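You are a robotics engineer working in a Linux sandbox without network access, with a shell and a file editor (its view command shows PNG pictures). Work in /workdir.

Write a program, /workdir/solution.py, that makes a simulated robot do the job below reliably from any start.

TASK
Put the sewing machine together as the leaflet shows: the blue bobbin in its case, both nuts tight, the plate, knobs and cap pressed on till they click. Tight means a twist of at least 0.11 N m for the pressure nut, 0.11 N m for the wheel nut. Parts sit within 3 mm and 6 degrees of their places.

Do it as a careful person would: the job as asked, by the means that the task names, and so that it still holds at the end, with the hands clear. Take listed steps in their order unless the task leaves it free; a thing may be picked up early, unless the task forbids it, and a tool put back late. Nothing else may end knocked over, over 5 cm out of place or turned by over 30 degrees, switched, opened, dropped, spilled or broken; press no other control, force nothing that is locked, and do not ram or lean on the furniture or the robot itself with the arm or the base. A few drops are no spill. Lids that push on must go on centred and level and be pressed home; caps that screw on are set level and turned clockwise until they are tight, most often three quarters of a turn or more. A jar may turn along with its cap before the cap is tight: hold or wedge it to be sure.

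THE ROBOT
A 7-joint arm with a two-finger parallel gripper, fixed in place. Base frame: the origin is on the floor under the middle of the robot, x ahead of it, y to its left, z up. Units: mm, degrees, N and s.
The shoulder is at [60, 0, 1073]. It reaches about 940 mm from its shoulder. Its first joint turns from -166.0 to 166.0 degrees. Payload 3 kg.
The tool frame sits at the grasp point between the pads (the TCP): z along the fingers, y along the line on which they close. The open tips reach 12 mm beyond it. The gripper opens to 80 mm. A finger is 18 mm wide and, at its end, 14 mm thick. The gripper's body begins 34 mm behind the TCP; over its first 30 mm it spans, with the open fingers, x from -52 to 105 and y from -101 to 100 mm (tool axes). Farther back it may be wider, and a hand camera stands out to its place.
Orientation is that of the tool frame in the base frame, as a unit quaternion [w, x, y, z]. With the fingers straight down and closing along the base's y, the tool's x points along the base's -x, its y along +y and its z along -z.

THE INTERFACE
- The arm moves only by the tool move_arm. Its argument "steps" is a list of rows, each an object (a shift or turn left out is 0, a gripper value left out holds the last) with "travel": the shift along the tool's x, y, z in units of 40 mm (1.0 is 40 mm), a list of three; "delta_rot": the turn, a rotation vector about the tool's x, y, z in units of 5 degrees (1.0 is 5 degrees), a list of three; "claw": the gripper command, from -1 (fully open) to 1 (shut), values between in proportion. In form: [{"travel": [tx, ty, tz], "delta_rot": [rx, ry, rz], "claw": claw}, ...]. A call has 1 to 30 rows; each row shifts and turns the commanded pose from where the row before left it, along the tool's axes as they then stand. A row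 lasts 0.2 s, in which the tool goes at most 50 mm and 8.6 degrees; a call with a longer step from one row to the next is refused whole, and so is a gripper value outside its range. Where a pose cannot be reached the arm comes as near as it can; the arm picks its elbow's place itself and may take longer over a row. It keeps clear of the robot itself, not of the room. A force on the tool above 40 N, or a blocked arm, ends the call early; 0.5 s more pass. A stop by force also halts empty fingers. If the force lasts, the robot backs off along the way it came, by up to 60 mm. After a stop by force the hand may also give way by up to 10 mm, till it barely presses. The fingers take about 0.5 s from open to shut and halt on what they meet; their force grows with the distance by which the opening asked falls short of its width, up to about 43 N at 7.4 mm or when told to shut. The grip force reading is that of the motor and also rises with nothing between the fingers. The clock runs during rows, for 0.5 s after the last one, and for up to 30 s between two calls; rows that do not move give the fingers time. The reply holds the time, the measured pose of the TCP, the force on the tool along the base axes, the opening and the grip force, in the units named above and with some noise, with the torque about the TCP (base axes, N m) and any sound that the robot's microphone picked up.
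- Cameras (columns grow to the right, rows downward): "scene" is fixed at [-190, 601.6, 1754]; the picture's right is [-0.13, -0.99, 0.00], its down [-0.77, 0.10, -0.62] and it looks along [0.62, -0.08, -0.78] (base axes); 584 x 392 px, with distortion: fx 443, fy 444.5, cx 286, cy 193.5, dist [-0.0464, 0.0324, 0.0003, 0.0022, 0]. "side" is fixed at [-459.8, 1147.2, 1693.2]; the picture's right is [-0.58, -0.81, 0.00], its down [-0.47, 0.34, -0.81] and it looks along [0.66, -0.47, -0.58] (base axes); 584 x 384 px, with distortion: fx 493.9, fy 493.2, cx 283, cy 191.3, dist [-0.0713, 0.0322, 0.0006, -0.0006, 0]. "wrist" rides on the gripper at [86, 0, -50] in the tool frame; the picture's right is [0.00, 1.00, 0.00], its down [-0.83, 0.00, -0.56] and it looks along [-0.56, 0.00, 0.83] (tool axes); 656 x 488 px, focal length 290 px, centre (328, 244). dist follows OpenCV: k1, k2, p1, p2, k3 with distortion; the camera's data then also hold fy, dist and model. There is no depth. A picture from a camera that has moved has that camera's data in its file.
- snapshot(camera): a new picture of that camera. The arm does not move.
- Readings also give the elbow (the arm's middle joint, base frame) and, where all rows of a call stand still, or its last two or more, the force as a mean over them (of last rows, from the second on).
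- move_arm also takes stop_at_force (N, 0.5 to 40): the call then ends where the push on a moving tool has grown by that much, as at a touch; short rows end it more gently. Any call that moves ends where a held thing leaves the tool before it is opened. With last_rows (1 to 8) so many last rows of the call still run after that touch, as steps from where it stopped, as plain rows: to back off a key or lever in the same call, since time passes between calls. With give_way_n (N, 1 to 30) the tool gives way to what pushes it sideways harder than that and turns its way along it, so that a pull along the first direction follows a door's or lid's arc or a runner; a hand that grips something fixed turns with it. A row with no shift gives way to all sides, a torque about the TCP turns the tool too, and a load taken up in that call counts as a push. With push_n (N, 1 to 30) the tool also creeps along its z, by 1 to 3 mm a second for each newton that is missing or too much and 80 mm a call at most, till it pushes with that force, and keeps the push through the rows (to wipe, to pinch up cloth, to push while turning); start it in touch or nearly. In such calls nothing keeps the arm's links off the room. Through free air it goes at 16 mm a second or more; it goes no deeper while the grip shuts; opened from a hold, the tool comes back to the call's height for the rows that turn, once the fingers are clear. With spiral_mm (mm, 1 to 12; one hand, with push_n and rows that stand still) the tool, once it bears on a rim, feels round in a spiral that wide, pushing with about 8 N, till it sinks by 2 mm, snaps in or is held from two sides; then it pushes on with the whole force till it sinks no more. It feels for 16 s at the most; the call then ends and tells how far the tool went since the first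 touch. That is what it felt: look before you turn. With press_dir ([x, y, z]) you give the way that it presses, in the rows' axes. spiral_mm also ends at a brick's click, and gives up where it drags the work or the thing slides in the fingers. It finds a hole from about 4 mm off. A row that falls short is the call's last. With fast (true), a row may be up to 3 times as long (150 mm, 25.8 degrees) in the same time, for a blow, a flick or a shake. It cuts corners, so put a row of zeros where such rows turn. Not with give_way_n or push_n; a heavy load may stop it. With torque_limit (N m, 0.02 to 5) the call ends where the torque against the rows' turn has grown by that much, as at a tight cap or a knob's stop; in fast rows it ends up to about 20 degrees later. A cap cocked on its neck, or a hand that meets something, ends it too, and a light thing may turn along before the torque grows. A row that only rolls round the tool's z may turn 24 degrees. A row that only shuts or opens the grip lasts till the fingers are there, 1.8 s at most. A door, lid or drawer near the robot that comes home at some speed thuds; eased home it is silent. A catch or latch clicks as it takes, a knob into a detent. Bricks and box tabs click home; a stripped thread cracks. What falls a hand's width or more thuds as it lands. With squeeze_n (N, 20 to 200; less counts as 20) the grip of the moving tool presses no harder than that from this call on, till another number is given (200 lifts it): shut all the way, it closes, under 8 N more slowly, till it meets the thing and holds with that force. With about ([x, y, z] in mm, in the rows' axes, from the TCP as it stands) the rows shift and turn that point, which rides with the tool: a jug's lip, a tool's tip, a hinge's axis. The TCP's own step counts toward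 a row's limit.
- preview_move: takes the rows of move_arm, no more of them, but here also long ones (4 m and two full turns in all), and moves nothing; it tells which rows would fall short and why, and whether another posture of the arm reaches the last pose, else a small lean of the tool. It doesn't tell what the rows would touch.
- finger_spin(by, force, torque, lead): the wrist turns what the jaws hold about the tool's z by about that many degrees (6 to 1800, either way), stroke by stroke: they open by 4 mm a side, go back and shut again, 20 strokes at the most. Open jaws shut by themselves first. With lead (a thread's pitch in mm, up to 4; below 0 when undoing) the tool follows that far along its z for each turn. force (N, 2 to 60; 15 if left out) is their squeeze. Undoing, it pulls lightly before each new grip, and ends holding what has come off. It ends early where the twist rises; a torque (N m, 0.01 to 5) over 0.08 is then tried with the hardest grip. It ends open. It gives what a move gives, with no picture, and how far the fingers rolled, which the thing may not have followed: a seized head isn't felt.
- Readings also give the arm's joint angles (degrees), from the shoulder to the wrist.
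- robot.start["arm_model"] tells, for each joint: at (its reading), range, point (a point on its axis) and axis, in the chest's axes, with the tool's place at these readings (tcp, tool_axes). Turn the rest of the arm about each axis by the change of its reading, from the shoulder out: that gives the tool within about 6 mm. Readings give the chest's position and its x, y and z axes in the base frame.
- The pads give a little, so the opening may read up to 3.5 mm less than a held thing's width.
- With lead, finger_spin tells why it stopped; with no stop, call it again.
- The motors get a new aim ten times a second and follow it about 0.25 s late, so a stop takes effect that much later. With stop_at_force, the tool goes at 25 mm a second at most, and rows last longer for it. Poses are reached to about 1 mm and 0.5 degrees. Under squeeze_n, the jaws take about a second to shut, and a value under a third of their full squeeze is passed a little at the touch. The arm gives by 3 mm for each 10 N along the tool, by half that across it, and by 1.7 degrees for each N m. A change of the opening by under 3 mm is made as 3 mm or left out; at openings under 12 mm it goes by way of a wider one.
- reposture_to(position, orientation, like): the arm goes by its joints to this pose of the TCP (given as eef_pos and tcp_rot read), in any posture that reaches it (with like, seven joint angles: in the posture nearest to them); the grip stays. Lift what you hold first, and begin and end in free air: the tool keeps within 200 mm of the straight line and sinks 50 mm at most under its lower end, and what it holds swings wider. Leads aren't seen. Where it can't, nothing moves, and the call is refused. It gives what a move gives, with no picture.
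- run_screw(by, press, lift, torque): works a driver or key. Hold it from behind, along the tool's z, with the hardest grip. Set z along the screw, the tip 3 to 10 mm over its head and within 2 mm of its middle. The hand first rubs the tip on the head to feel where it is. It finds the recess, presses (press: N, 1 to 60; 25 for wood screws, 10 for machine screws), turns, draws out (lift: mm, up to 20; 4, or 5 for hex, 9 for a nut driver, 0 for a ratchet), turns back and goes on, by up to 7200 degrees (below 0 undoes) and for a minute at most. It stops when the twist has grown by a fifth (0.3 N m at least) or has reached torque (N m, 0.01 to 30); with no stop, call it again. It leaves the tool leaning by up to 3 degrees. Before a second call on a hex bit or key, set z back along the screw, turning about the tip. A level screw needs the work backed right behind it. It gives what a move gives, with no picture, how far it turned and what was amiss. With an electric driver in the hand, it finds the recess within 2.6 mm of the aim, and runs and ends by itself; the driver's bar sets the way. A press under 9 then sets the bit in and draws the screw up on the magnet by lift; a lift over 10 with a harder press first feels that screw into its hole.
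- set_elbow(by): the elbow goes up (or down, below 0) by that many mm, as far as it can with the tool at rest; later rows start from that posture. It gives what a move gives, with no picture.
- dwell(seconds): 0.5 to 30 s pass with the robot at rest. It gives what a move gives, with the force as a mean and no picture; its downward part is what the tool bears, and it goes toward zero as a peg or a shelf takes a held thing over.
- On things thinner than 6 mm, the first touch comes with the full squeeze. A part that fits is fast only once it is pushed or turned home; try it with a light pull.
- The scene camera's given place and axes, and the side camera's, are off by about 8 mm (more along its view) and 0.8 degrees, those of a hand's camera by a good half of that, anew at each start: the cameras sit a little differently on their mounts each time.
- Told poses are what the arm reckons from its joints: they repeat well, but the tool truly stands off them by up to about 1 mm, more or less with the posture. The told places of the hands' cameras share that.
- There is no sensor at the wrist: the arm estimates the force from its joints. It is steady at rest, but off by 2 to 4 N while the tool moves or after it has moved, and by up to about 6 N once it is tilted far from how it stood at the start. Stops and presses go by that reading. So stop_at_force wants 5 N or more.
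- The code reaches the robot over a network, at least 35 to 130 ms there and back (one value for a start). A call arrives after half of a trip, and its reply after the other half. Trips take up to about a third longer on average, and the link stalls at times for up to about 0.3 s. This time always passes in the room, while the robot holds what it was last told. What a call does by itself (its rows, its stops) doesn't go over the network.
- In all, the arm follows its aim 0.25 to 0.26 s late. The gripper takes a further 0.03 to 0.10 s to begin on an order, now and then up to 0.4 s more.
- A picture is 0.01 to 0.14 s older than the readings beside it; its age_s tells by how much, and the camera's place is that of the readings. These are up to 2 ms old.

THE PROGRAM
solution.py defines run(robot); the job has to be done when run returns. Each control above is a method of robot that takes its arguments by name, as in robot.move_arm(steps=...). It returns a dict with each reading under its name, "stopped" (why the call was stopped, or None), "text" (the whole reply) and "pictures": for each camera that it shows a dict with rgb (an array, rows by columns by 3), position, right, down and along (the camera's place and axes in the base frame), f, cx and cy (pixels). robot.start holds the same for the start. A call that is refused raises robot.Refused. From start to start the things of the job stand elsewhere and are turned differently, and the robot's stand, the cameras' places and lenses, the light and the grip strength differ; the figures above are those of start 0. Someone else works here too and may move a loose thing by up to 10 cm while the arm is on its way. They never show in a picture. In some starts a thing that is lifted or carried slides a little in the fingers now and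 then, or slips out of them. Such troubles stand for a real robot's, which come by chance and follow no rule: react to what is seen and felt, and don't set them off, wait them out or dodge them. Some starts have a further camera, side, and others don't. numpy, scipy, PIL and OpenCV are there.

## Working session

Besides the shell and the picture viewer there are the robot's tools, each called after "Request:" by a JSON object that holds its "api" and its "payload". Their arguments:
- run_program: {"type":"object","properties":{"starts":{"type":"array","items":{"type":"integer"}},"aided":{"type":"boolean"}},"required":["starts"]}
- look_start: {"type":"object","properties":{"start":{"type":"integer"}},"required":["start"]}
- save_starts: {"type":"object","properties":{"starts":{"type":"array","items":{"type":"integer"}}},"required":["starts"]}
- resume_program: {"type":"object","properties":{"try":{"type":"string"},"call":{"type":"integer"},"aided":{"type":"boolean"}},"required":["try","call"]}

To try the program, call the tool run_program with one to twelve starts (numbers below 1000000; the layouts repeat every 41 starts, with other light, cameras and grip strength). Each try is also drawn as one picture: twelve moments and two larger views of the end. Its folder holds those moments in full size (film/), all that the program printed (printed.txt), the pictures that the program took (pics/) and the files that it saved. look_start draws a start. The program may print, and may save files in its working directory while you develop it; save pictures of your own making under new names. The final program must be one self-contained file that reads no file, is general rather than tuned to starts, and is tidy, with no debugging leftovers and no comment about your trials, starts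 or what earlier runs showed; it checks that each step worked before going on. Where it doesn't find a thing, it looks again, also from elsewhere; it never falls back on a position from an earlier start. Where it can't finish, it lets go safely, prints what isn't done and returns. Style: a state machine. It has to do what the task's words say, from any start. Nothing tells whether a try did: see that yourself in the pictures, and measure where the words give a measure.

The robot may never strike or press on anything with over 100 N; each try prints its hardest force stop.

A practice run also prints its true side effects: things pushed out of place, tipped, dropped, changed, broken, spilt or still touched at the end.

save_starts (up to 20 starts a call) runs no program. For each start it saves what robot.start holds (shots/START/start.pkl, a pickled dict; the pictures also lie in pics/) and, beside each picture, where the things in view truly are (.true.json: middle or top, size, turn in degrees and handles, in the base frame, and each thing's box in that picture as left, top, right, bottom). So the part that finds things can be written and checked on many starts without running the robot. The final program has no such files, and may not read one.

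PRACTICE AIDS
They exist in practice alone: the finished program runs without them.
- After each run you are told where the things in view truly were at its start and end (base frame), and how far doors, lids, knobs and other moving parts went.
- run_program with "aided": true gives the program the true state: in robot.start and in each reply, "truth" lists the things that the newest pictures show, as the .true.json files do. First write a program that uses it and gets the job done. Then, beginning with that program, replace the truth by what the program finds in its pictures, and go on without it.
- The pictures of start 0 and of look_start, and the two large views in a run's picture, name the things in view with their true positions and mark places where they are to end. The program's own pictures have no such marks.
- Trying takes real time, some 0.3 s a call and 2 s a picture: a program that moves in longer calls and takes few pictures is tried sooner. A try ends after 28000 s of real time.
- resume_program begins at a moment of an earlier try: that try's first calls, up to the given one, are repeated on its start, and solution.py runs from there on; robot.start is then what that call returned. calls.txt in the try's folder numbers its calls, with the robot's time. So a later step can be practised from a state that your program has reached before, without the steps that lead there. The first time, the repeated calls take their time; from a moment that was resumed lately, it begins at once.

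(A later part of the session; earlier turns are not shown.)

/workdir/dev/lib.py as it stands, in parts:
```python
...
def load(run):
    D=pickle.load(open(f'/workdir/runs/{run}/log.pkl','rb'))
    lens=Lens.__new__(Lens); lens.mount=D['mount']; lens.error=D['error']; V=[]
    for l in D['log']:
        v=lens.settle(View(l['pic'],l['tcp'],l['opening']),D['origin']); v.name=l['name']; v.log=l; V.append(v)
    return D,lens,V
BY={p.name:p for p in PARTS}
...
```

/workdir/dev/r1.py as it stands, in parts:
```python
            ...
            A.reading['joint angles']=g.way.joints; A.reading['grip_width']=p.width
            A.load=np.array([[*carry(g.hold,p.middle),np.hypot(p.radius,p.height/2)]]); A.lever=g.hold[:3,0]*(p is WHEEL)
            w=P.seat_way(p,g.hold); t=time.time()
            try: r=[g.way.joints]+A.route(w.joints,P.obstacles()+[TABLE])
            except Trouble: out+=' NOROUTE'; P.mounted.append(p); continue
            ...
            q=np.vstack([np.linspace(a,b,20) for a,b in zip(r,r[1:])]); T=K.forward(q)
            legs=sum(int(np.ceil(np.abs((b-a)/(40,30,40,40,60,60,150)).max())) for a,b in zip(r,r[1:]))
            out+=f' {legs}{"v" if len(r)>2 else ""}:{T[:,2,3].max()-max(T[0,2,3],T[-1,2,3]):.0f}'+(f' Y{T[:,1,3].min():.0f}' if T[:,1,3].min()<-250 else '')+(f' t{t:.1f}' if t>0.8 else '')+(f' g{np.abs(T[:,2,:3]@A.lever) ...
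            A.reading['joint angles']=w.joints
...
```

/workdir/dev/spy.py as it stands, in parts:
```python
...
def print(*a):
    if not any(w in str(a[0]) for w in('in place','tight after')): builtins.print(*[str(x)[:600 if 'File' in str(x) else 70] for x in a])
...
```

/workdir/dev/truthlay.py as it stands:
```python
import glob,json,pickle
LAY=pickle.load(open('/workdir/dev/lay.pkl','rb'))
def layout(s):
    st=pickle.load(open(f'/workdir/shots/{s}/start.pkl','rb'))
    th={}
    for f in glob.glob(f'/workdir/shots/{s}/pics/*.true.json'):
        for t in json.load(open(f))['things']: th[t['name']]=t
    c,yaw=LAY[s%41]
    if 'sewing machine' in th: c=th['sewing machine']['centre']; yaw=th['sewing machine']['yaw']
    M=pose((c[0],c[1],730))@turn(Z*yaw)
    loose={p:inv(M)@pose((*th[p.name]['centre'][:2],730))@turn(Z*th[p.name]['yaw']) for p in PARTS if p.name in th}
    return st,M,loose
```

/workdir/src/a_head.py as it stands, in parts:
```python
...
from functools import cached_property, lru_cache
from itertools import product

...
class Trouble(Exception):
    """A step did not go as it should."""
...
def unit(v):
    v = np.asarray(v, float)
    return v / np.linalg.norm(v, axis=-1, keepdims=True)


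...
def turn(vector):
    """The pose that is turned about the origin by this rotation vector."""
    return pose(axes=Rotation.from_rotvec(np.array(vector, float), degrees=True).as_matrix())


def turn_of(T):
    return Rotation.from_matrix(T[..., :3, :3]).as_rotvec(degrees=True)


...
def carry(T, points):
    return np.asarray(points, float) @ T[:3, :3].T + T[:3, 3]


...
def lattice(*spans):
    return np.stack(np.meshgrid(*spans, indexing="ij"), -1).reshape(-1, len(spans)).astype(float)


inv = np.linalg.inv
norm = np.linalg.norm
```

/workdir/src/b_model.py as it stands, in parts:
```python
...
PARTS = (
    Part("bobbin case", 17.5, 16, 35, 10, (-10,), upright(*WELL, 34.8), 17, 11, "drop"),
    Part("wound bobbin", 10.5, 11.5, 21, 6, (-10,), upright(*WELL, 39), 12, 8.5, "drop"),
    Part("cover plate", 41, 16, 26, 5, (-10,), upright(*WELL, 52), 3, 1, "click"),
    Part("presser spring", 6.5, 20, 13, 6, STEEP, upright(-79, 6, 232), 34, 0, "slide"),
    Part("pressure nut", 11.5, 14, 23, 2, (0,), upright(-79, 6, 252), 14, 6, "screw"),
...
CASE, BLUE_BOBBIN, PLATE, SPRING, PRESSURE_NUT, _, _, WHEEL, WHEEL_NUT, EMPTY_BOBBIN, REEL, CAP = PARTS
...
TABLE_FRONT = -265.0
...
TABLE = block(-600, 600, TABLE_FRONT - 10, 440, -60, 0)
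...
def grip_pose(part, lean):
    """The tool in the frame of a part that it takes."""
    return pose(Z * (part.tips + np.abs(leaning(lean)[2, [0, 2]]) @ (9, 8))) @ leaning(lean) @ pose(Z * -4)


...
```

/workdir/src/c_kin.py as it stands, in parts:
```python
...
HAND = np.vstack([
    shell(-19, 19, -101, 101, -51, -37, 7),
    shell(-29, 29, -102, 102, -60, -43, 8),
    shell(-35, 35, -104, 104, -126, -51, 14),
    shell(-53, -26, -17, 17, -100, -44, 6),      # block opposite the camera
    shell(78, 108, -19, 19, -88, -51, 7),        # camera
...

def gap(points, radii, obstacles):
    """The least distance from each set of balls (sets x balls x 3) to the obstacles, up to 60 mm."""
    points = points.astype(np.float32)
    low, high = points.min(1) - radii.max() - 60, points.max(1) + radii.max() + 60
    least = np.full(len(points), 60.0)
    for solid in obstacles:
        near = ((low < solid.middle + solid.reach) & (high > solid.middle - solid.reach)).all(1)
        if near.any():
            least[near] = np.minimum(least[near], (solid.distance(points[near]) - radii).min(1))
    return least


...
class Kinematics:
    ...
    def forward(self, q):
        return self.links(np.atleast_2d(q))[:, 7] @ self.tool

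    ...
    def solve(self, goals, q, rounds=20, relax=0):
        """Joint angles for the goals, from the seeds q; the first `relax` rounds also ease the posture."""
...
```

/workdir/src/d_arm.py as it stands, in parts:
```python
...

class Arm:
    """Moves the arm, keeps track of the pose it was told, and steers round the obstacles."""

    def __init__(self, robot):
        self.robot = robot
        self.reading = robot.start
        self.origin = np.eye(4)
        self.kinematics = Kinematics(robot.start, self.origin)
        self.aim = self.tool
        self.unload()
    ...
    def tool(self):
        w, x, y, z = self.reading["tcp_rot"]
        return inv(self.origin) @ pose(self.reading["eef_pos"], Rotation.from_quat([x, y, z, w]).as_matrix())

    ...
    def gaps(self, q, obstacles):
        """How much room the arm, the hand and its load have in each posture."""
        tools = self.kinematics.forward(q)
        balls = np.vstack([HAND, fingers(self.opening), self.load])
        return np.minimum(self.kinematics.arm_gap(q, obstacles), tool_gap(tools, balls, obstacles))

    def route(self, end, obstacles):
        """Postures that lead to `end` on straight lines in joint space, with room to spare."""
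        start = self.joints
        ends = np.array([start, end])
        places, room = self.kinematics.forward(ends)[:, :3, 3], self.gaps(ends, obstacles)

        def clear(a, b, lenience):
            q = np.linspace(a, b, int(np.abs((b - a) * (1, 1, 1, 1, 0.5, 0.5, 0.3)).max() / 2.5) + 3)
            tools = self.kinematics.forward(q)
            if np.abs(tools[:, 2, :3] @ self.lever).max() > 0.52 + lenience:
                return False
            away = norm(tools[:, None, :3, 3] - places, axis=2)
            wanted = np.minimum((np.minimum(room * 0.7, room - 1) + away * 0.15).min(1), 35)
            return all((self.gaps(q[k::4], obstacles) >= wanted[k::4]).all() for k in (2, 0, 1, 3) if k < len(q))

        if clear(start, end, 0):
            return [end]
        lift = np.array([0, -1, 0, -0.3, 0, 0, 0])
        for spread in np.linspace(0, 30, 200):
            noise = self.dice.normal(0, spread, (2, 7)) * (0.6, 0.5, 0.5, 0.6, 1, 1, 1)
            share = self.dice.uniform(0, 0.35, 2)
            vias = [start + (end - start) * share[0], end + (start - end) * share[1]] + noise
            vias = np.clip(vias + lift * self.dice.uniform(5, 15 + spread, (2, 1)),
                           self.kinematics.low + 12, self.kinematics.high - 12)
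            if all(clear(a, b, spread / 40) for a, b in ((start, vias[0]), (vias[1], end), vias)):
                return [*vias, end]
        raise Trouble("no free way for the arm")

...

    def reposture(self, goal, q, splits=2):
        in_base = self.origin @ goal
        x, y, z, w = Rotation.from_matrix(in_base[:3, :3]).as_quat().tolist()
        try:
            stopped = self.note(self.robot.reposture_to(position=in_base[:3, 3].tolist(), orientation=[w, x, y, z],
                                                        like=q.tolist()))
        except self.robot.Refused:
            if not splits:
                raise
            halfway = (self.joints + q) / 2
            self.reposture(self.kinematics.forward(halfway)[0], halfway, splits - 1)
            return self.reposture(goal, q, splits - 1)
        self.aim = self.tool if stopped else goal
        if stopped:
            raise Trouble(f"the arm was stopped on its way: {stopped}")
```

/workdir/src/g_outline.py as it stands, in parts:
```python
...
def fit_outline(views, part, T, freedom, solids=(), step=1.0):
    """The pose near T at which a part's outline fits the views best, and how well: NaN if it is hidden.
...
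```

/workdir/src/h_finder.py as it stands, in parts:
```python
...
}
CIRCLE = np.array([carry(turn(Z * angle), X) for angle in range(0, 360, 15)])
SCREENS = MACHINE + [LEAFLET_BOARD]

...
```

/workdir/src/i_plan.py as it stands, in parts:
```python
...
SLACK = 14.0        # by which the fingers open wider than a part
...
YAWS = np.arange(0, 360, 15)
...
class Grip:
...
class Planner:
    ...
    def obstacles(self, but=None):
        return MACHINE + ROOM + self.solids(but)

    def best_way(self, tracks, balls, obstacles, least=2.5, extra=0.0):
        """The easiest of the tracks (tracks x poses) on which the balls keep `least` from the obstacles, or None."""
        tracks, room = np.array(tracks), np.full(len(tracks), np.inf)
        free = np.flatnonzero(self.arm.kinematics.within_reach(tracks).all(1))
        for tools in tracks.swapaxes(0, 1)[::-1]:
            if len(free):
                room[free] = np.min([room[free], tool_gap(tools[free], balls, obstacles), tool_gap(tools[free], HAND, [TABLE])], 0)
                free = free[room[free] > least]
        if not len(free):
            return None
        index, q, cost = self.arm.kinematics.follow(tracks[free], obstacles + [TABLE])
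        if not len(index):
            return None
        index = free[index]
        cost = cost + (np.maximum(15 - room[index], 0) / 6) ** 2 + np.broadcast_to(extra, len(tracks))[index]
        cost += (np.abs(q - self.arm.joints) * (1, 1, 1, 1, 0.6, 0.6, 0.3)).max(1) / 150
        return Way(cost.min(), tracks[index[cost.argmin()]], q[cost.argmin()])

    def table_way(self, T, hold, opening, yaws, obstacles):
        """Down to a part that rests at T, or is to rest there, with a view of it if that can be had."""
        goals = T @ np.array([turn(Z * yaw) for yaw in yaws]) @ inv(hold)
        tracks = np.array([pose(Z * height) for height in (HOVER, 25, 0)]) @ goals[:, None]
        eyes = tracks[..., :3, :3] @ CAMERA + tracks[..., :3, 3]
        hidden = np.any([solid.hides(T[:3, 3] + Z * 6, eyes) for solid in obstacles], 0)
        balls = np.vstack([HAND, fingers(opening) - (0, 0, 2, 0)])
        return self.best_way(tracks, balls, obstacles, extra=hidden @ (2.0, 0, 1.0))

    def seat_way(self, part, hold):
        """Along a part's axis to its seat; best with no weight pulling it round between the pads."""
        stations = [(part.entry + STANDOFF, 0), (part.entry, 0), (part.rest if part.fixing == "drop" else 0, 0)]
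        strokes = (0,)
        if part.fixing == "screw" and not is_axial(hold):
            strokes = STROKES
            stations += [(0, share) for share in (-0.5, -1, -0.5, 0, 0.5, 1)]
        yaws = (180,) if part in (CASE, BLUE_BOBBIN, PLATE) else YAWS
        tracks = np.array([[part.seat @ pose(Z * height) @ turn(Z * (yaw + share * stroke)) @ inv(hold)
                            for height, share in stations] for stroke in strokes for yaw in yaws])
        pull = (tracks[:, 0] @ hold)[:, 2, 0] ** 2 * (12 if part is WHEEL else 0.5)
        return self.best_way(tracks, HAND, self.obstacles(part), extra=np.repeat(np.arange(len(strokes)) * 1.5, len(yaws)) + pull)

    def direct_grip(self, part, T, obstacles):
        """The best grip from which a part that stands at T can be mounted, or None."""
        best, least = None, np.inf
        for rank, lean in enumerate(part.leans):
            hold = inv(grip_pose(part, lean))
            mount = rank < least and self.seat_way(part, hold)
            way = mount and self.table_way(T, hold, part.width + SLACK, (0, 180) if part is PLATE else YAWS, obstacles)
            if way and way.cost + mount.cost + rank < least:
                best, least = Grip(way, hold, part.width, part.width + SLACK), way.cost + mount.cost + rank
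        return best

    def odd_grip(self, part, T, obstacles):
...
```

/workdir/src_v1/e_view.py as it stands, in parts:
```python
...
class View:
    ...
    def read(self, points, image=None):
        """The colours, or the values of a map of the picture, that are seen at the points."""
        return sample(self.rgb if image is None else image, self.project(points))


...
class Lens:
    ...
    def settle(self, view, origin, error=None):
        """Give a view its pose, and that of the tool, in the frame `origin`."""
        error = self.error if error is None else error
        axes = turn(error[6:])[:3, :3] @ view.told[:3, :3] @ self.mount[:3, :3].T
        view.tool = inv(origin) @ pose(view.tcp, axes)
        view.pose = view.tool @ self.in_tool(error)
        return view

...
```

```bash
cd /workdir; python3 - <<'E'
import re
p='src/d_arm.py'; s=open(p).read()
a=s.index('    def route(self'); b=s.index('    def reposture(self')
new='''    def waypoints(self, ends, scatter):
        """Postures over and in front of the straight way between two, with the load's lever level."""
        grid = lattice(np.linspace(0, 1, 6), (0, -90, -180), (0, 50, 110, 190, 300))
        seeds = ends[0] + grid[:, :1] * (ends[1] - ends[0]) + self.dice.normal(0, scatter, (len(grid), 7))
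        goals, places = self.kinematics.forward(seeds), self.kinematics.forward(ends)[:, :3, 3]
        goals[:, :3, 3] = places[0] + grid[:, :1] * (places[1] - places[0]) + grid * (0, 1, 1)
        lever = goals[:, :3, :3] @ self.lever
        levelling = unit(np.cross(Z, lever) + 1e-9) * np.arcsin(lever[:, 2:])
        goals[:, :3, :3] = Rotation.from_rotvec(levelling).as_matrix() @ goals[:, :3, :3]
        q = self.kinematics.solve(goals, seeds, rounds=10)[0]
        return np.clip(q, self.kinematics.low + 10, self.kinematics.high - 10)

    def route(self, end, obstacles):
        """Postures that lead to `end` on straight lines in joint space: quickly, and with room to spare."""
        ends = np.array([self.joints, end])
        places, room = self.kinematics.forward(ends)[:, :3, 3], self.gaps(ends, obstacles)

        def roomy(q):
            away = norm(self.kinematics.forward(q)[:, None, :3, 3] - places, axis=2)
            return self.gaps(q, obstacles) >= np.minimum((np.minimum(room * 0.7, room - 1) + away * 0.15).min(1), 35)

        def risk(q):
            """In seconds: a load is to be carried low, over the table and with no pull on its lever."""
            tools = self.kinematics.forward(q)
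            high, out = tools[:, 2, 3].max() - places[:, 2].max(), TABLE_FRONT + 50 - tools[:, 1, 3].min()
            pull = np.abs(tools[:, 2, :3] @ self.lever).max() - 0.45
            return np.maximum([high / 80, out / 25, pull * 40], 0).sum() if len(self.load) else 0

        nodes = ends
        for scatter in (0, 10, 20, 35):
            more = self.waypoints(ends, scatter)
            nodes = np.vstack([nodes, more[roomy(more)]])
            path = cheapest_path(nodes, risk, roomy)
            if path:
                return nodes[path[1:]]
        raise Trouble("no free way for the arm")

    def travel(self, goal, q, obstacles):
        """Go to the pose `goal` in the posture q."""
        here = self.joints
        for corner in self.route(q, obstacles):
            for station in np.linspace(here, corner, int(legs(here, corner)) + 1)[1:]:
                self.reposture(goal if np.allclose(station, q) else self.kinematics.forward(station)[0], station)
            here = corner

'''
s=s[:a]+new+s[b:]
s=s.replace('''class Arm:
''','''def legs(a, b):
    """In how many calls to go from one posture to another, so that the arm keeps to the line between them."""
    return np.ceil(np.abs((b - a) / (40, 30, 40, 40, 60, 60, 150)).max(-1) + 1e-6)


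def cheapest_path(nodes, risk, roomy):
    """The postures, by their numbers, through which to get from the first to the second; or None."""
    seconds = 0.65 * legs(nodes[:, None], nodes) + np.abs(nodes[:, None] - nodes).max(-1) / 40
    queue, reached = [(0.0, 0.0, True, [0])], set()
    while queue:
        estimate, cost, weighed, path = heappop(queue)
        if path[-1] in reached:
            continue
        a, b = nodes[path[-2:][0]], nodes[path[-1]]
        q = np.linspace(a, b, int(np.abs((b - a) * (1, 1, 1, 1, 0.5, 0.5, 0.3)).max() / 2.5) + 4)
        if not weighed:
            extra = risk(q)
            heappush(queue, (estimate + extra, cost + extra, True, path))
        elif len(path) == 1 or all(roomy(q[k::4]).all() for k in (2, 0, 1, 3)):
            if path[-1] == 1:
                return path
            reached.add(path[-1])
            for node in set(range(len(nodes))) - reached:
                further = cost + seconds[path[-1], node]
                heappush(queue, (further + 1.5 * seconds[node, 1] * (node != 1), further, False, path + [node]))
    return None


class Arm:
''')
open(p,'w').write(s)
p='src/a_head.py'; s=open(p).read()
s=s.replace('from itertools import','from heapq import heappop, heappush\nfrom itertools import')
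s=s.replace('''inv = np.linalg.inv
norm = np.linalg.norm
''','''inv = np.linalg.inv
norm = np.linalg.norm
CIRCLE = np.array([carry(turn(Z * angle), X) for angle in range(0, 360, 15)])
''')
open(p,'w').write(s)
p='src/h_finder.py'; s=open(p).read()
s=s.replace('CIRCLE = np.array([carry(turn(Z * angle), X) for angle in range(0, 360, 15)])\n','')
open(p,'w').write(s)
p='src/c_kin.py'; s=open(p).read()
s=s.replace('''def gap(points''','''def balls_of(part, T):
    """Balls that fill a part at T."""
    size = min(part.radius, part.height / 2)
    points = np.vstack([CIRCLE[::2] * (part.radius - size) + Z * z for z in (size, part.height - size)])
    return np.column_stack([carry(T, points), np.full(len(points), size + 2)])


def gap(points''',1)
open(p,'w').write(s)
p='src/i_plan.py'; s=open(p).read()
s=s.replace("cost += (np.abs(q - self.arm.joints) * (1, 1, 1, 1, 0.6, 0.6, 0.3)).max(1) / 150","cost += np.abs(q - self.arm.joints).max(1) / 200")
open(p,'w').write(s)
p='dev/r1.py'; s=open(p).read()
s=s.replace("np.array([[*carry(g.hold,p.middle),np.hypot(p.radius,p.height/2)]])","balls_of(p,g.hold)").replace("r=[g.way.joints]+A.route(w.joints,P.obstacles()+[TABLE])","r=[g.way.joints,*A.route(w.joints,P.obstacles()+[TABLE])]")
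s=s.replace("legs=sum(int(np.ceil(np.abs((b-a)/(40,30,40,40,60,60,150)).max())) for a,b in zip(r,r[1:]))","L=sum(legs(a,b)*.65+np.abs(a-b).max()/40 for a,b in zip(r,r[1:]))").replace('{legs}{"v" if len(r)>2 else ""}','{L:.0f}{"v"*(len(r)-2)}')
open(p,'w').write(s)
E
export OMP_NUM_THREADS=1; (python3 dev/r1.py 0 1 2 5 6 7 > /tmp/r1a.txt 2>&1 &  python3 dev/r1.py 8 9 10 11 12 13 > /tmp/r1b.txt 2>&1; wait); cat /tmp/r1a.txt /tmp/r1b.txt
```

```text
 0 3v:43 4v:7 3v:1 2v:0 6:0 5:0 Y-256 10v:53 g0.90 6v:0 4vv:2 3v:0 4vv:29
 1 6v:4 Y-259 1:0 3v:0 2v:0 2v:0 6v:40 5v:0 5v:0 g0.51 4vv:0 4vv:2 2v:0 4vv:0
 2 2v:13 2v:0 5v:0 3v:0 3v:0 8v:40 9v:0 8vvv:144 g0.49 5vv:2 4vv:3 4vv:0 4vv:2
 5 7vv:9 2v:18 3v:1 3v:49 6:0 9v:0 3v:5 g0.26 3:0 3vv:50 3v:29 2v:31
 6 2v:0 4vv:8 9v:1 3v:0 3v:1 6:0 6:0 8vv:0 g0.99 4v:0 4vv:3 2v:2 3v:0
 7 7v:0 Y-338 1:0 9v:300 t0.8 3v:0 3v:2 6v:39 4:0 6vvv:65 g0.26 7v:0 3vv:50 4vv:3 3v:0
 8 7vv:190 1:0 3v:26 3v:4 3v:10 6v:39 5v:14 6vv:0 g0.50 4v:0 3vv:50 3v:0 3v:31
 9 4:0 3v:0 5v:0 4vv:0 3v:6 8v:40 9:0 8vvvv:32 4vv:50 3v:4 2v:0
10 4v:0 3v:0 5v:42 4vv:12 3v:3 7v:40 5v:0 4v:0 g0.31 7vvv:4 3vv:62 4vv:4 3v:31
11 2:0 1:0 2v:18 2v:0 4vv:0 6v:40 6v:12 5v:0 g0.50 6vv:0 3vv:50 3v:0 4vv:2
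12 5vv:183 2v:28 2v:0 2v:0 2v:0 6vv:41 5v:0 6vv:0 g0.41 4vv:0 4vv:7 3v:0 4vv:0
13 7vv:285 3v:0 2v:0 3v:0 3v:0 5:0 4:0 3v:4 g0.14 7vv:24 4vv:7 3v:0 4vv:0
```

```bash
cd /workdir; python3 - <<'E'
p='src/i_plan.py'; s=open(p).read()
s=s.replace('''    def best_way(self, tracks, balls, obstacles, least=2.5, extra=0.0):
        """The easiest of the tracks (tracks x poses) on which the balls keep `least` from the obstacles, or None."""
''','''    def best_way(self, tracks, balls, obstacles, least=2.5, extra=0.0, near=None):
        """The easiest of the tracks (tracks x poses) on which the balls keep `least` from the obstacles, or None.

        `near` is the posture at the other end of a carry, which should be short.
        """
''')
s=s.replace("cost += np.abs(q - self.arm.joints).max(1) / 200","cost += np.abs(q - self.arm.joints).max(1) / 200 if near is None else np.abs(q - near).max(1) / 70")
s=s.replace("def table_way(self, T, hold, opening, yaws, obstacles):","def table_way(self, T, hold, opening, yaws, obstacles, near=None):")
s=s.replace("extra=hidden @ (2.0, 0, 1.0))","extra=hidden @ (2.0, 0, 1.0), near=near)")
s=s.replace("def seat_way(self, part, hold):","def seat_way(self, part, hold, near=None):")
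s=s.replace('''        return self.best_way(tracks, HAND, self.obstacles(part), extra=np.repeat(np.arange(len(strokes)) * 1.5, len(yaws)) + pull)
''','''        shortness = np.repeat(np.arange(len(strokes)) * 1.5, len(yaws))
        return self.best_way(tracks, HAND, self.obstacles(part), extra=shortness + pull, near=near)
''')
s=s.replace('''            hold = inv(grip_pose(part, lean))
            mount = rank < least and self.seat_way(part, hold)
            way = mount and self.table_way(T, hold, part.width + SLACK, (0, 180) if part is PLATE else YAWS, obstacles)
            if way and way.cost + mount.cost + rank < least:
                best, least = Grip(way, hold, part.width, part.width + SLACK), way.cost + mount.cost + rank
        return best
''','''            hold, opening = inv(grip_pose(part, lean)), part.width + SLACK
            mount = rank < least and self.seat_way(part, hold)
            way = mount and self.table_way(T, hold, opening, (0, 180) if part is PLATE else YAWS, obstacles, mount.joints)
            if way and way.cost + mount.cost + rank < least:
                best, least = Grip(way, hold, part.width, opening), way.cost + mount.cost + rank
        return best
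''')
open(p,'w').write(s)
p='dev/r1.py'; s=open(p).read()
s=s.replace("w=P.seat_way(p,g.hold);","w=P.seat_way(p,g.hold,g.way.joints);")
s=s.replace("if p is WHEEL else '')","if p is WHEEL else '')+(f' c{g.way.cost:.0f}' if g.way.cost>4 else '')")
open(p,'w').write(s)
E
export OMP_NUM_THREADS=1; (python3 dev/r1.py 0 1 2 5 6 7 > /tmp/r1a.txt 2>&1 &  python3 dev/r1.py 8 9 10 11 12 13 > /tmp/r1b.txt 2>&1; wait); cat /tmp/r1a.txt /tmp/r1b.txt
```

```text
 0 3v:43 4v:7 3v:1 2v:0 4v:0 4:0 5vv:27 g0.34 6vvv:0 4vv:2 3v:0 4vv:29
 1 4v:190 1:0 3v:0 2v:0 2v:0 4v:40 5v:0 6v:4 g0.50 5v:0 4vv:2 2v:0 4vv:0
 2 2v:13 2v:0 6vv:0 3v:0 3v:0 6v:19 5v:0 6vvv:27 g0.26 5vv:2 4vv:3 4vv:0 4vv:0
 5 4vv:0 2v:18 3v:1 2v:0 4:0 5v:0 3v:5 g0.26 3:0 3vv:50 3v:29 2v:31
 6 2v:0 4v:8 9v:0 c6 3v:0 3v:3 5v:29 4:0 6v:48 t0.8 g0.26 4v:0 4vv:2 2v:2 3v:1
 7 4v:278 1:0 9vv:300 t1.0 c7 3v:0 3v:2 5v:39 5v:0 4v:0 g0.38 3:0 3vv:50 4vv:5 3vv:0
 8 5vv:190 1:0 3v:26 3v:4 3v:10 5v:39 4v:16 6v:4 g0.50 3v:0 3vv:50 3v:0 3v:31
 9 1:0 3v:0 5v:0 4vv:0 3v:6 5v:0 5:0 6vvv:4 3vv:50 3v:4 3v:0
10 2:0 3v:0 5v:42 4vv:12 3v:3 5v:40 5v:0 4v:0 g0.31 7vvv:58 3vv:50 4vv:4 4vv:0
11 1:0 1:0 2v:18 2v:0 4vv:0 5v:40 6v:13 3v:0 g0.03 6vv:0 3vv:50 4vv:0 4vv:2
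12 4vv:183 2v:0 2v:0 2v:0 2v:0 5vv:40 4v:0 4vv:0 g0.12 4v:0 4vv:4 3v:0 4vv:3
13 7vv:285 3v:0 2v:0 3v:0 3v:0 5:0 4:0 3v:4 g0.14 6v:25 4vv:4 3v:0 4vv:0
```

```bash
cd /workdir; python3 - <<'E'
import pickle,glob
for f in sorted(glob.glob('runs/02[02]_*/log.pkl')):
    tr=pickle.load(open(f,'rb'))['trace']
    for name in ('pressure nut','wheel nut'):
        r=[f"{t[6]['fingers rolled']:.0f}{'T' if 'twist' in str(t[6]['stopped']) else ('?' if t[6]['stopped'] else '')}" for t in tr if t[3]=='finger_spin' and t[2]==name]
        print(f[5:16],name,' '.join(r), max([t[6]['gripper_force'] for t in tr if t[2]==name] or [0]))
print(set(str(t[6]['stopped'])[:150] for t in tr if t[3]=='finger_spin'))
E
grep -h "stroke" runs/02[02]*/spy.txt | cut -c1-400 | head -12; grep -h "verify" runs/022_start{0,7}/spy.txt | cut -c1-170
```

```text
   #197 spin finger_spin   {'grip_width': 35.3, 'fingers rolled': 540.0, 'strokes': 4}
   #199 spin finger_spin   {'grip_width': 35.3, 'fingers rolled': 540.0, 'strokes': 4}
   #201 spin finger_spin   {'grip_width': 35.3, 'fingers rolled': 540.0, 'strokes': 4}
   #203 spin finger_spin   {'grip_width': 35.1, 'fingers rolled': 540.0, 'strokes': 4}
   #205 spin finger_spin  the twist at the wrist rose to the torque asked for {'grip_width': 35.0, 'fingers rolled': 18.0, 'strokes': 2}
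   #207 spin finger_spin  the twist at the wrist rose to the torque asked for {'grip_width': 35.0, 'fingers rolled': 22.0, 'strokes': 2}
   #209 spin finger_spin  the twist at the wrist rose to the torque asked for {'grip_width': 35.0, 'fingers rolled': 0.0, 'strokes': 2}
   #348 spin finger_spin   {'grip_width': 48.6, 'fingers rolled': 540.0, 'strokes': 5}
   #350 spin finger_spin   {'grip_width': 48.5, 'fingers rolled': 540.0, 'strokes': 5}
   #352 spin finger_spin   {'grip_width': 48.5, 'fingers rolled': 540.0, 'strokes': 5}
   #354 spin finger_spin  the twist at the wrist rose to the torque asked for {'grip_width': 49.2, 'fingers rolled': 513.0, 'strokes': 6}
   #356 spin finger_spin  the twist at the wrist rose to the torque asked for {'grip_width': 48.1, 'fingers rolled': 2.0, 'strokes': 2}
#67 verify bobbin case [ 0.06 -0.24 -0.06] 0.52 shift (array([ 0.05, -0.18]), np.float64(0.02)) true [-0.42 -0.26  0.  ] 0
#98 verify wound bobbin [ 0.1   0.34 -0.1 ] 0.71 shift (array([0.02, 0.04]), np.float64(0.03)) true [-0.42 -0.26  0.05] 0
#154 verify cover plate [ 0.24 -0.06 -0.3 ] 0.71 shift (array([0.1 , 0.03]), np.float64(0.01)) true [-0.42 -0.26 -0.2 ] 0
#185 verify presser spring [-0.14 -0.13  0.14] 0.59 shift (array([ 0.05, -0.33]), np.float64(-0.02)) true [-0.49  0.2  -0.2 ] 0
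#231 verify pressure nut [ 0.22 -0.02 -0.38] 0.58 shift (array([ 0.13, -0.18]), np.float64(0.02)) true [-0.49  0.2  -0.2 ] 0
#263 verify stitch knob [-0.34 -0.16  2.18] 0.68 shift (array([ 0.12, -0.33]), np.float64(-0.04)) true [-0.2   0.4  -0.15] 90
#295 verify tension knob [-0.16  0.16  0.66] 0.57 shift (array([ 0.1 , -0.14]), np.float64(0.01)) true [-0.2  -0.38  0.14] 90
#328 verify hand wheel [-0.6   0.06 -0.3 ] 0.49 shift (array([ 0.16, -0.08]), np.float64(-0.04)) true [-0.2  -0.08 -0.69] 90
#646 verify wheel nut [-0.18 -0.06  0.53] 0.54 shift (array([ 0.24, -0.1 ]), np.float64(-0.05)) true [-0.2  -0.11 -0.52] 90
#70 verify bobbin case [-0.66 -0.6   0.06] 0.48 shift (array([-0.23, -0.32]), np.float64(-0.01)) true [-1.74 -0.91 -0.34] 0
#99 verify wound bobbin [ 0.54 -0.16  0.02] 0.66 shift (array([-0.16, -0.1 ]), np.float64(0.02)) true [ 0.39 -0.2  -0.29] 0
#172 verify cover plate [-0.18 -0.06 -0.5 ] 0.70 shift (array([-0.06, -0.46]), np.float64(0.01)) true [-0.32  0.51 -0.54] 0Traceback (most recent call last):
  File "<stdin>", line 6, in <module>
KeyError: 'gripper_force'
```

```bash
cd /workdir; python3 - <<'E'
import pickle,glob
for f in sorted(glob.glob('runs/02[02]_*/log.pkl')):
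    tr=pickle.load(open(f,'rb'))['trace']
    for name in ('pressure nut','wheel nut'):
        r=[f"{t[6]['fingers rolled']:.0f}{'T' if 'twist' in str(t[6]['stopped']) else ('?' if t[6]['stopped'] else '')}" for t in tr if t[3]=='finger_spin' and t[2]==name]
        print(f[5:16],name,' '.join(r), max([t[6].get('gripper_force',0) for t in tr if t[2]==name] or [0]))
E
grep -h "^#[0-9]* stroke" -A3 runs/02[02]*/spy.txt | cut -c1-400 | head -12
```

```text
020_start12 pressure nut 540 540 540 540 18T 22T 0T 31.5
020_start12 wheel nut 540 540 540 513T 2T 31.3
020_start24 pressure nut 540 540 540 540 22T 28T 2T 42.5
020_start24 wheel nut 540 540 540 504T 2T 42.4
020_start29 pressure nut 540 540 540 540 11T 25.5
020_start29 wheel nut 540 540 540 491T 2T 25.7
020_start3/ pressure nut  0
020_start3/ wheel nut  0
022_start0/ pressure nut 540 540 540 540 12T 2T 43.4
022_start0/ wheel nut  43.4
022_start10 pressure nut 540 540 540 540 12T 18T 22T 22T 22T 264T 264T 292T 33.5
022_start10 wheel nut  0
022_start23 pressure nut 540 540 540 540 11T 27.4
022_start23 wheel nut 540 540 540 491T 1T 27.6
022_start27 pressure nut  0.2
022_start27 wheel nut  0
022_start40 pressure nut 540 540 540 540 2T 35.7
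022_start40 wheel nut  35.5
022_start5/ pressure nut  0.2
022_start5/ wheel nut  0
022_start7/ pressure nut  0
022_start7/ wheel nut  0
022_start9/ pressure nut 540 540 540 540 2T 29.3
022_start9/ wheel nut  0
#635 stroke wheel nut [ 0.02  0.08  0.02 -0.08 -0.11  0.01  0.04 -0.   -0.05 -0.05 -0.03 -0.08 -0.08  0.01 -0.08 -0.04  0.04 -0.02 -0.08 -0.06 -0.04 -0.09  0.   -0.01 -0.02 -0.03 -0.01 -0.05  0.01 -0.02 -0.01  0.06  0.07  0.02 -0.07  0.02
  0.1   0.19  0.09  0.15  0.25]
#646 verify wheel nut [-0.18 -0.06  0.53] 0.54 shift (array([ 0.24, -0.1 ]), np.float64(-0.05)) true [-0.2  -0.11 -0.52] 90
#646 choose empty bobbin lean 0 direct True cost 1.3
--
#677 stroke wheel nut [ 0.04  0.05 -0.01  0.04  0.01 -0.05  0.11 -0.03  0.03 -0.03  0.04  0.05  0.07 -0.    0.07  0.    0.03 -0.01  0.01  0.05  0.08  0.04  0.01  0.03 -0.01 -0.01 -0.05  0.01  0.02  0.08  0.16  0.05 -0.   -0.01 -0.01  0.05
  0.09  0.07  0.15  0.16  0.16  0.21  0.13  0.18  0.18  0.2   0.18  0.25]
#690 verify wheel nut [ 0.   -0.11  0.9 ] 0.47 shift (array([ 0.3 , -0.53]), np.float64(-0.1)) true [0.91 0.52 0.06] 90
#690 choose empty bobbin lean 15 direct True cost 1.2
```

```bash
cd /workdir; cat dev/h1.py; cat dev/v1.py; cat dev/mont.py
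```

```text
exec(open('/workdir/dev/lib.py').read())
import os
rows=[]
for r in sorted(_g.glob('/workdir/runs/02[02]_*')+_g.glob('/workdir/runs/018_*')):
    if not os.path.exists(r+'/log.pkl'): continue
    D,lens,V=load(os.path.basename(r))
    for v in V:
        if v.name.startswith('insert') and v.log['hold'] is not None:
            p=BY[v.name[7:]]; H=v.log['hold']; v=lens.settle(v,v.log['origin']); E=v.tool@H
            t=[t for t in v.log['truth'] or [] if t['name']==p.name]
            if not t: continue
            t=t[0]; tr=carry(inv(v.log['origin']@E),t['centre'])-Z*p.height/2
            Tn,sn=fit_outline([v],p,E,(1,0,1,0,0,0),step=1); Tw,sw=fit_outline([v],p,E,(7,0,10,0,9,0),step=1.2); Ts,ss=fit_outline([v],p,E,(7,0,10,0,0,0),step=1)
            c=lambda T:(carry(inv(E)@T,Z*p.height/2)-Z*p.height/2)[[0,2]]
            rows.append((PARTS.index(p),f'{p.name[:12]:12s} {r[-6:]} l{np.degrees(np.arccos(-H[2,2])):2.0f} true {tr[[0,2]].round(1)} {t["tilt"]:3d} | n {c(Tn).round(1)} {sn:.2f} | s {c(Ts).round(1)} {ss:.2f} | w {c(Tw).round(1)} {turn_of(inv(E)@Tw)[1]:.0f} {sw:.2f}'))
for k,s in sorted(rows): print(s)
exec(open('/workdir/dev/lib.py').read())
import os
from collections import defaultdict
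R=defaultdict(list)
for r in sorted(_g.glob('/workdir/runs/02[02]_*')):
    D,lens,V=load(os.path.basename(r))
    for k,v in enumerate(V):
        if v.name.startswith('verify') and V[k-1].name==v.name:
            m=[BY[n] for n in v.log['mounted']]
            for p in PARTS[:len(m)+1]:
                left=v.eye[0]<0
                if left!=(p.seat[0,3]<50): continue
                sol=[s for q in m if q is not p for s in solids_of(q,q.seat)]
                T,sc=fit_outline([v],p,p.seat@pose(Z*p.entry/2),(1,1,p.entry/2+3,0,0,0),sol if p is not m[-1] else ())
                R[p.name,'absent' if p not in m else 'new' if p is m[-1] else 'old'].append((sc,(inv(p.seat)@T)[2,3],colour_misfit([v],p,T,[])))
for p in PARTS:
    for k in('absent','new','old'):
        a=np.array(R[p.name,k])
        if len(a): print(f'{p.name:15s}{k:7s}n{len(a):3d} score',a[:,0].min().round(2),a[:,0].max().round(2),'z',a[:,1].min().round(1),a[:,1].max().round(1),'col',a[:,2].min().round(1),a[:,2].max().round(1))
import pickle,sys
from PIL import Image, ImageDraw
def mont(ims,cols,scale=1,labels=None,out='/tmp/a.png'):
    ims=[Image.fromarray(i) if not isinstance(i,Image.Image) else i for i in ims]
    W=int(max(i.size[0] for i in ims)*scale);H=int(max(i.size[1] for i in ims)*scale)
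    M=Image.new('RGB',(W*cols,H*((len(ims)+cols-1)//cols))); D=ImageDraw.Draw(M)
    for k,i in enumerate(ims):
        M.paste(i.resize((int(i.size[0]*scale),int(i.size[1]*scale)),Image.BICUBIC),((k%cols)*W,(k//cols)*H))
        if labels: D.text(((k%cols)*W+3,(k//cols)*H+3),str(labels[k]),fill=(255,255,0))
    M.save(out)
```

```bash
cd /workdir; cat > dev/h2.py <<'E'
exec(open('/workdir/dev/lib.py').read())
import os
rows=[]
for r in sorted(_g.glob('/workdir/runs/02[02]_*')+_g.glob('/workdir/runs/018_*')):
    if not os.path.exists(r+'/log.pkl'): continue
    D,lens,V=load(os.path.basename(r))
    for v in V:
        if v.name.startswith('insert') and v.log['hold'] is not None:
            p=BY[v.name[7:]]; H=v.log['hold']; v=lens.settle(v,v.log['origin']); E=v.tool@H
            t=[t for t in v.log['truth'] or [] if t['name']==p.name]
            if not t: continue
            t=t[0]; tr=carry(inv(v.log['origin']@E),t['centre'])-Z*p.height/2
            lv=abs(p.seat[2,2])<.5
            Tn,sn=fit_outline([v],p,E,(1,0,1,0,0,0),step=1); Tw,sw=fit_outline([v],p,E,(7*lv,0,10,0,9*lv,0),step=1.2); Ts,ss=fit_outline([v],p,E,(1,0,10,0,0,0),step=1)
            c=lambda T:(carry(inv(E)@T,Z*p.height/2)-Z*p.height/2)[[0,2]]
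            rows.append((PARTS.index(p),norm(tr)>1.8 or sw-sn>.03 or norm(c(Tw))>1.8,f'{p.name[:12]:12s} {r[-5:]} l{np.degrees(np.arccos(-H[2,2])):2.0f} true {tr[[0,2]].round(1)} {t["tilt"]:3d} | n {sn:.2f} | w {c(Tw).round(1)} {turn_of(inv(E)@Tw)[1]:.0f} {sw:.2f} | s {c(Ts).round(1)} {ss:.2f}'))
print(len(rows))
for k,b,s in sorted(rows):
    if b: print(s)
E
OMP_NUM_THREADS=1 python3 dev/h2.py
```

```text
101
wound bobbin tart9 l10 true [-1.3 -1.4]   0 | n 0.63 | w [ 0.  -0.3] 0 0.63 | s [-0.3 -0.4] 0.63
cover plate  art10 l10 true [ 0.2 -3.5]   0 | n 0.50 | w [-0.  -2.9] -0 0.59 | s [-0.6 -3.2] 0.61
cover plate  art24 l10 true [-0.7 -7.8]   1 | n 0.08 | w [ 0.  -6.9] 0 0.61 | s [ 1.8 -7.4] 0.70
cover plate  tart5 l10 true [-1.  -2.7]   1 | n 0.67 | w [-0.  -2.3] -0 0.67 | s [-0.2 -2.4] 0.68
presser spri art10 l15 true [-0.6 -0.4]   0 | n 0.50 | w [-0.  -3.4] -0 0.47 | s [ 0.1 10.1] 0.48
presser spri art40 l 0 true [1.1 1.5]   0 | n 0.65 | w [0.  0.9] 0 0.65 | s [-0.1  0.9] 0.65
presser spri tart5 l 0 true [ 0.1 -4.3]   0 | n 0.33 | w [ 0.  -5.1] -0 0.53 | s [-1.2 -5.8] 0.60
stitch knob  art12 l 0 true [0.  0.3]  90 | n 0.51 | w [-3.6 -1.6] 2 0.53 | s [-1.3 -0.6] 0.51
stitch knob  art23 l 0 true [0.2 0.3]  90 | n 0.49 | w [-3.5 -1.4] 3 0.51 | s [0.7 0.2] 0.49
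stitch knob  art24 l30 true [ 0.9 -0.1]  90 | n 0.58 | w [ 0.3 -0.1] -2 0.61 | s [-0.2 -0.6] 0.58
stitch knob  art29 l30 true [1.1 0. ]  90 | n 0.53 | w [1.1 0.5] -2 0.57 | s [ 0.2 -0.6] 0.53
stitch knob  art40 l30 true [ 1.4 -0.2]  86 | n 0.51 | w [2.3 1.5] -5 0.60 | s [ 0.5 -1.2] 0.51
stitch knob  tart0 l30 true [ 1.2 -0.4]  90 | n 0.59 | w [ 1.5 -0.2] -2 0.63 | s [ 1.  -0.7] 0.59
tension knob art12 l15 true [ 0.1 -0.6]  90 | n 0.54 | w [2.3 1.1] 6 0.50 | s [-0.6 -1.4] 0.54
tension knob tart0 l30 true [0.3 0.2]  90 | n 0.55 | w [0.8 1.8] -3 0.56 | s [-0.7 -0.2] 0.55
hand wheel   art12 l 0 true [ 0.7 -0.5]  90 | n 0.39 | w [3.4 0.6] -0 0.41 | s [0.9 0.4] 0.39
hand wheel   art23 l 0 true [ 0.5 -2.1]  90 | n 0.42 | w [ 1.4 -0.3] 2 0.48 | s [ 0.5 -0.2] 0.42
hand wheel   art23 l30 true [ 2.4 -1.1]  79 | n 0.34 | w [2.  0.4] -7 0.51 | s [1.9 4.2] 0.37
hand wheel   art24 l 0 true [ 1.  -0.7]  90 | n 0.37 | w [3.8 0.2] -2 0.37 | s [0.9 0.7] 0.37
hand wheel   art29 l15 true [0.4 0.5]  90 | n 0.46 | w [0.4 0.8] 4 0.49 | s [0.6 1.1] 0.46
hand wheel   tart0 l30 true [ 0.1 -0.8]  90 | n 0.62 | w [ 0.9 -0.1] 1 0.66 | s [ 0.6 -0.6] 0.62
hand wheel   tart9 l30 true [13.3  1.7]  39 | n 0.08 | w [ 5.8 -1.1] 0 0.10 | s [-1.1  7.2] 0.09
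hand wheel   tart9 l45 true [ 2.7 -1.3]  79 | n 0.36 | w [ 2.6 -0.5] -9 0.61 | s [-0.4 -3.1] 0.39
wheel nut    art40 l15 true [ 1.3 -1.7]  88 | n 0.53 | w [ 1.9 -1.5] -3 0.61 | s [-0.3 -3.6] 0.56
thread reel  art23 l 0 true [ 0.4 -1.7]   0 | n 0.61 | w [ 0.  -1.2] -0 0.58 | s [ 1.7 -0.5] 0.61
```

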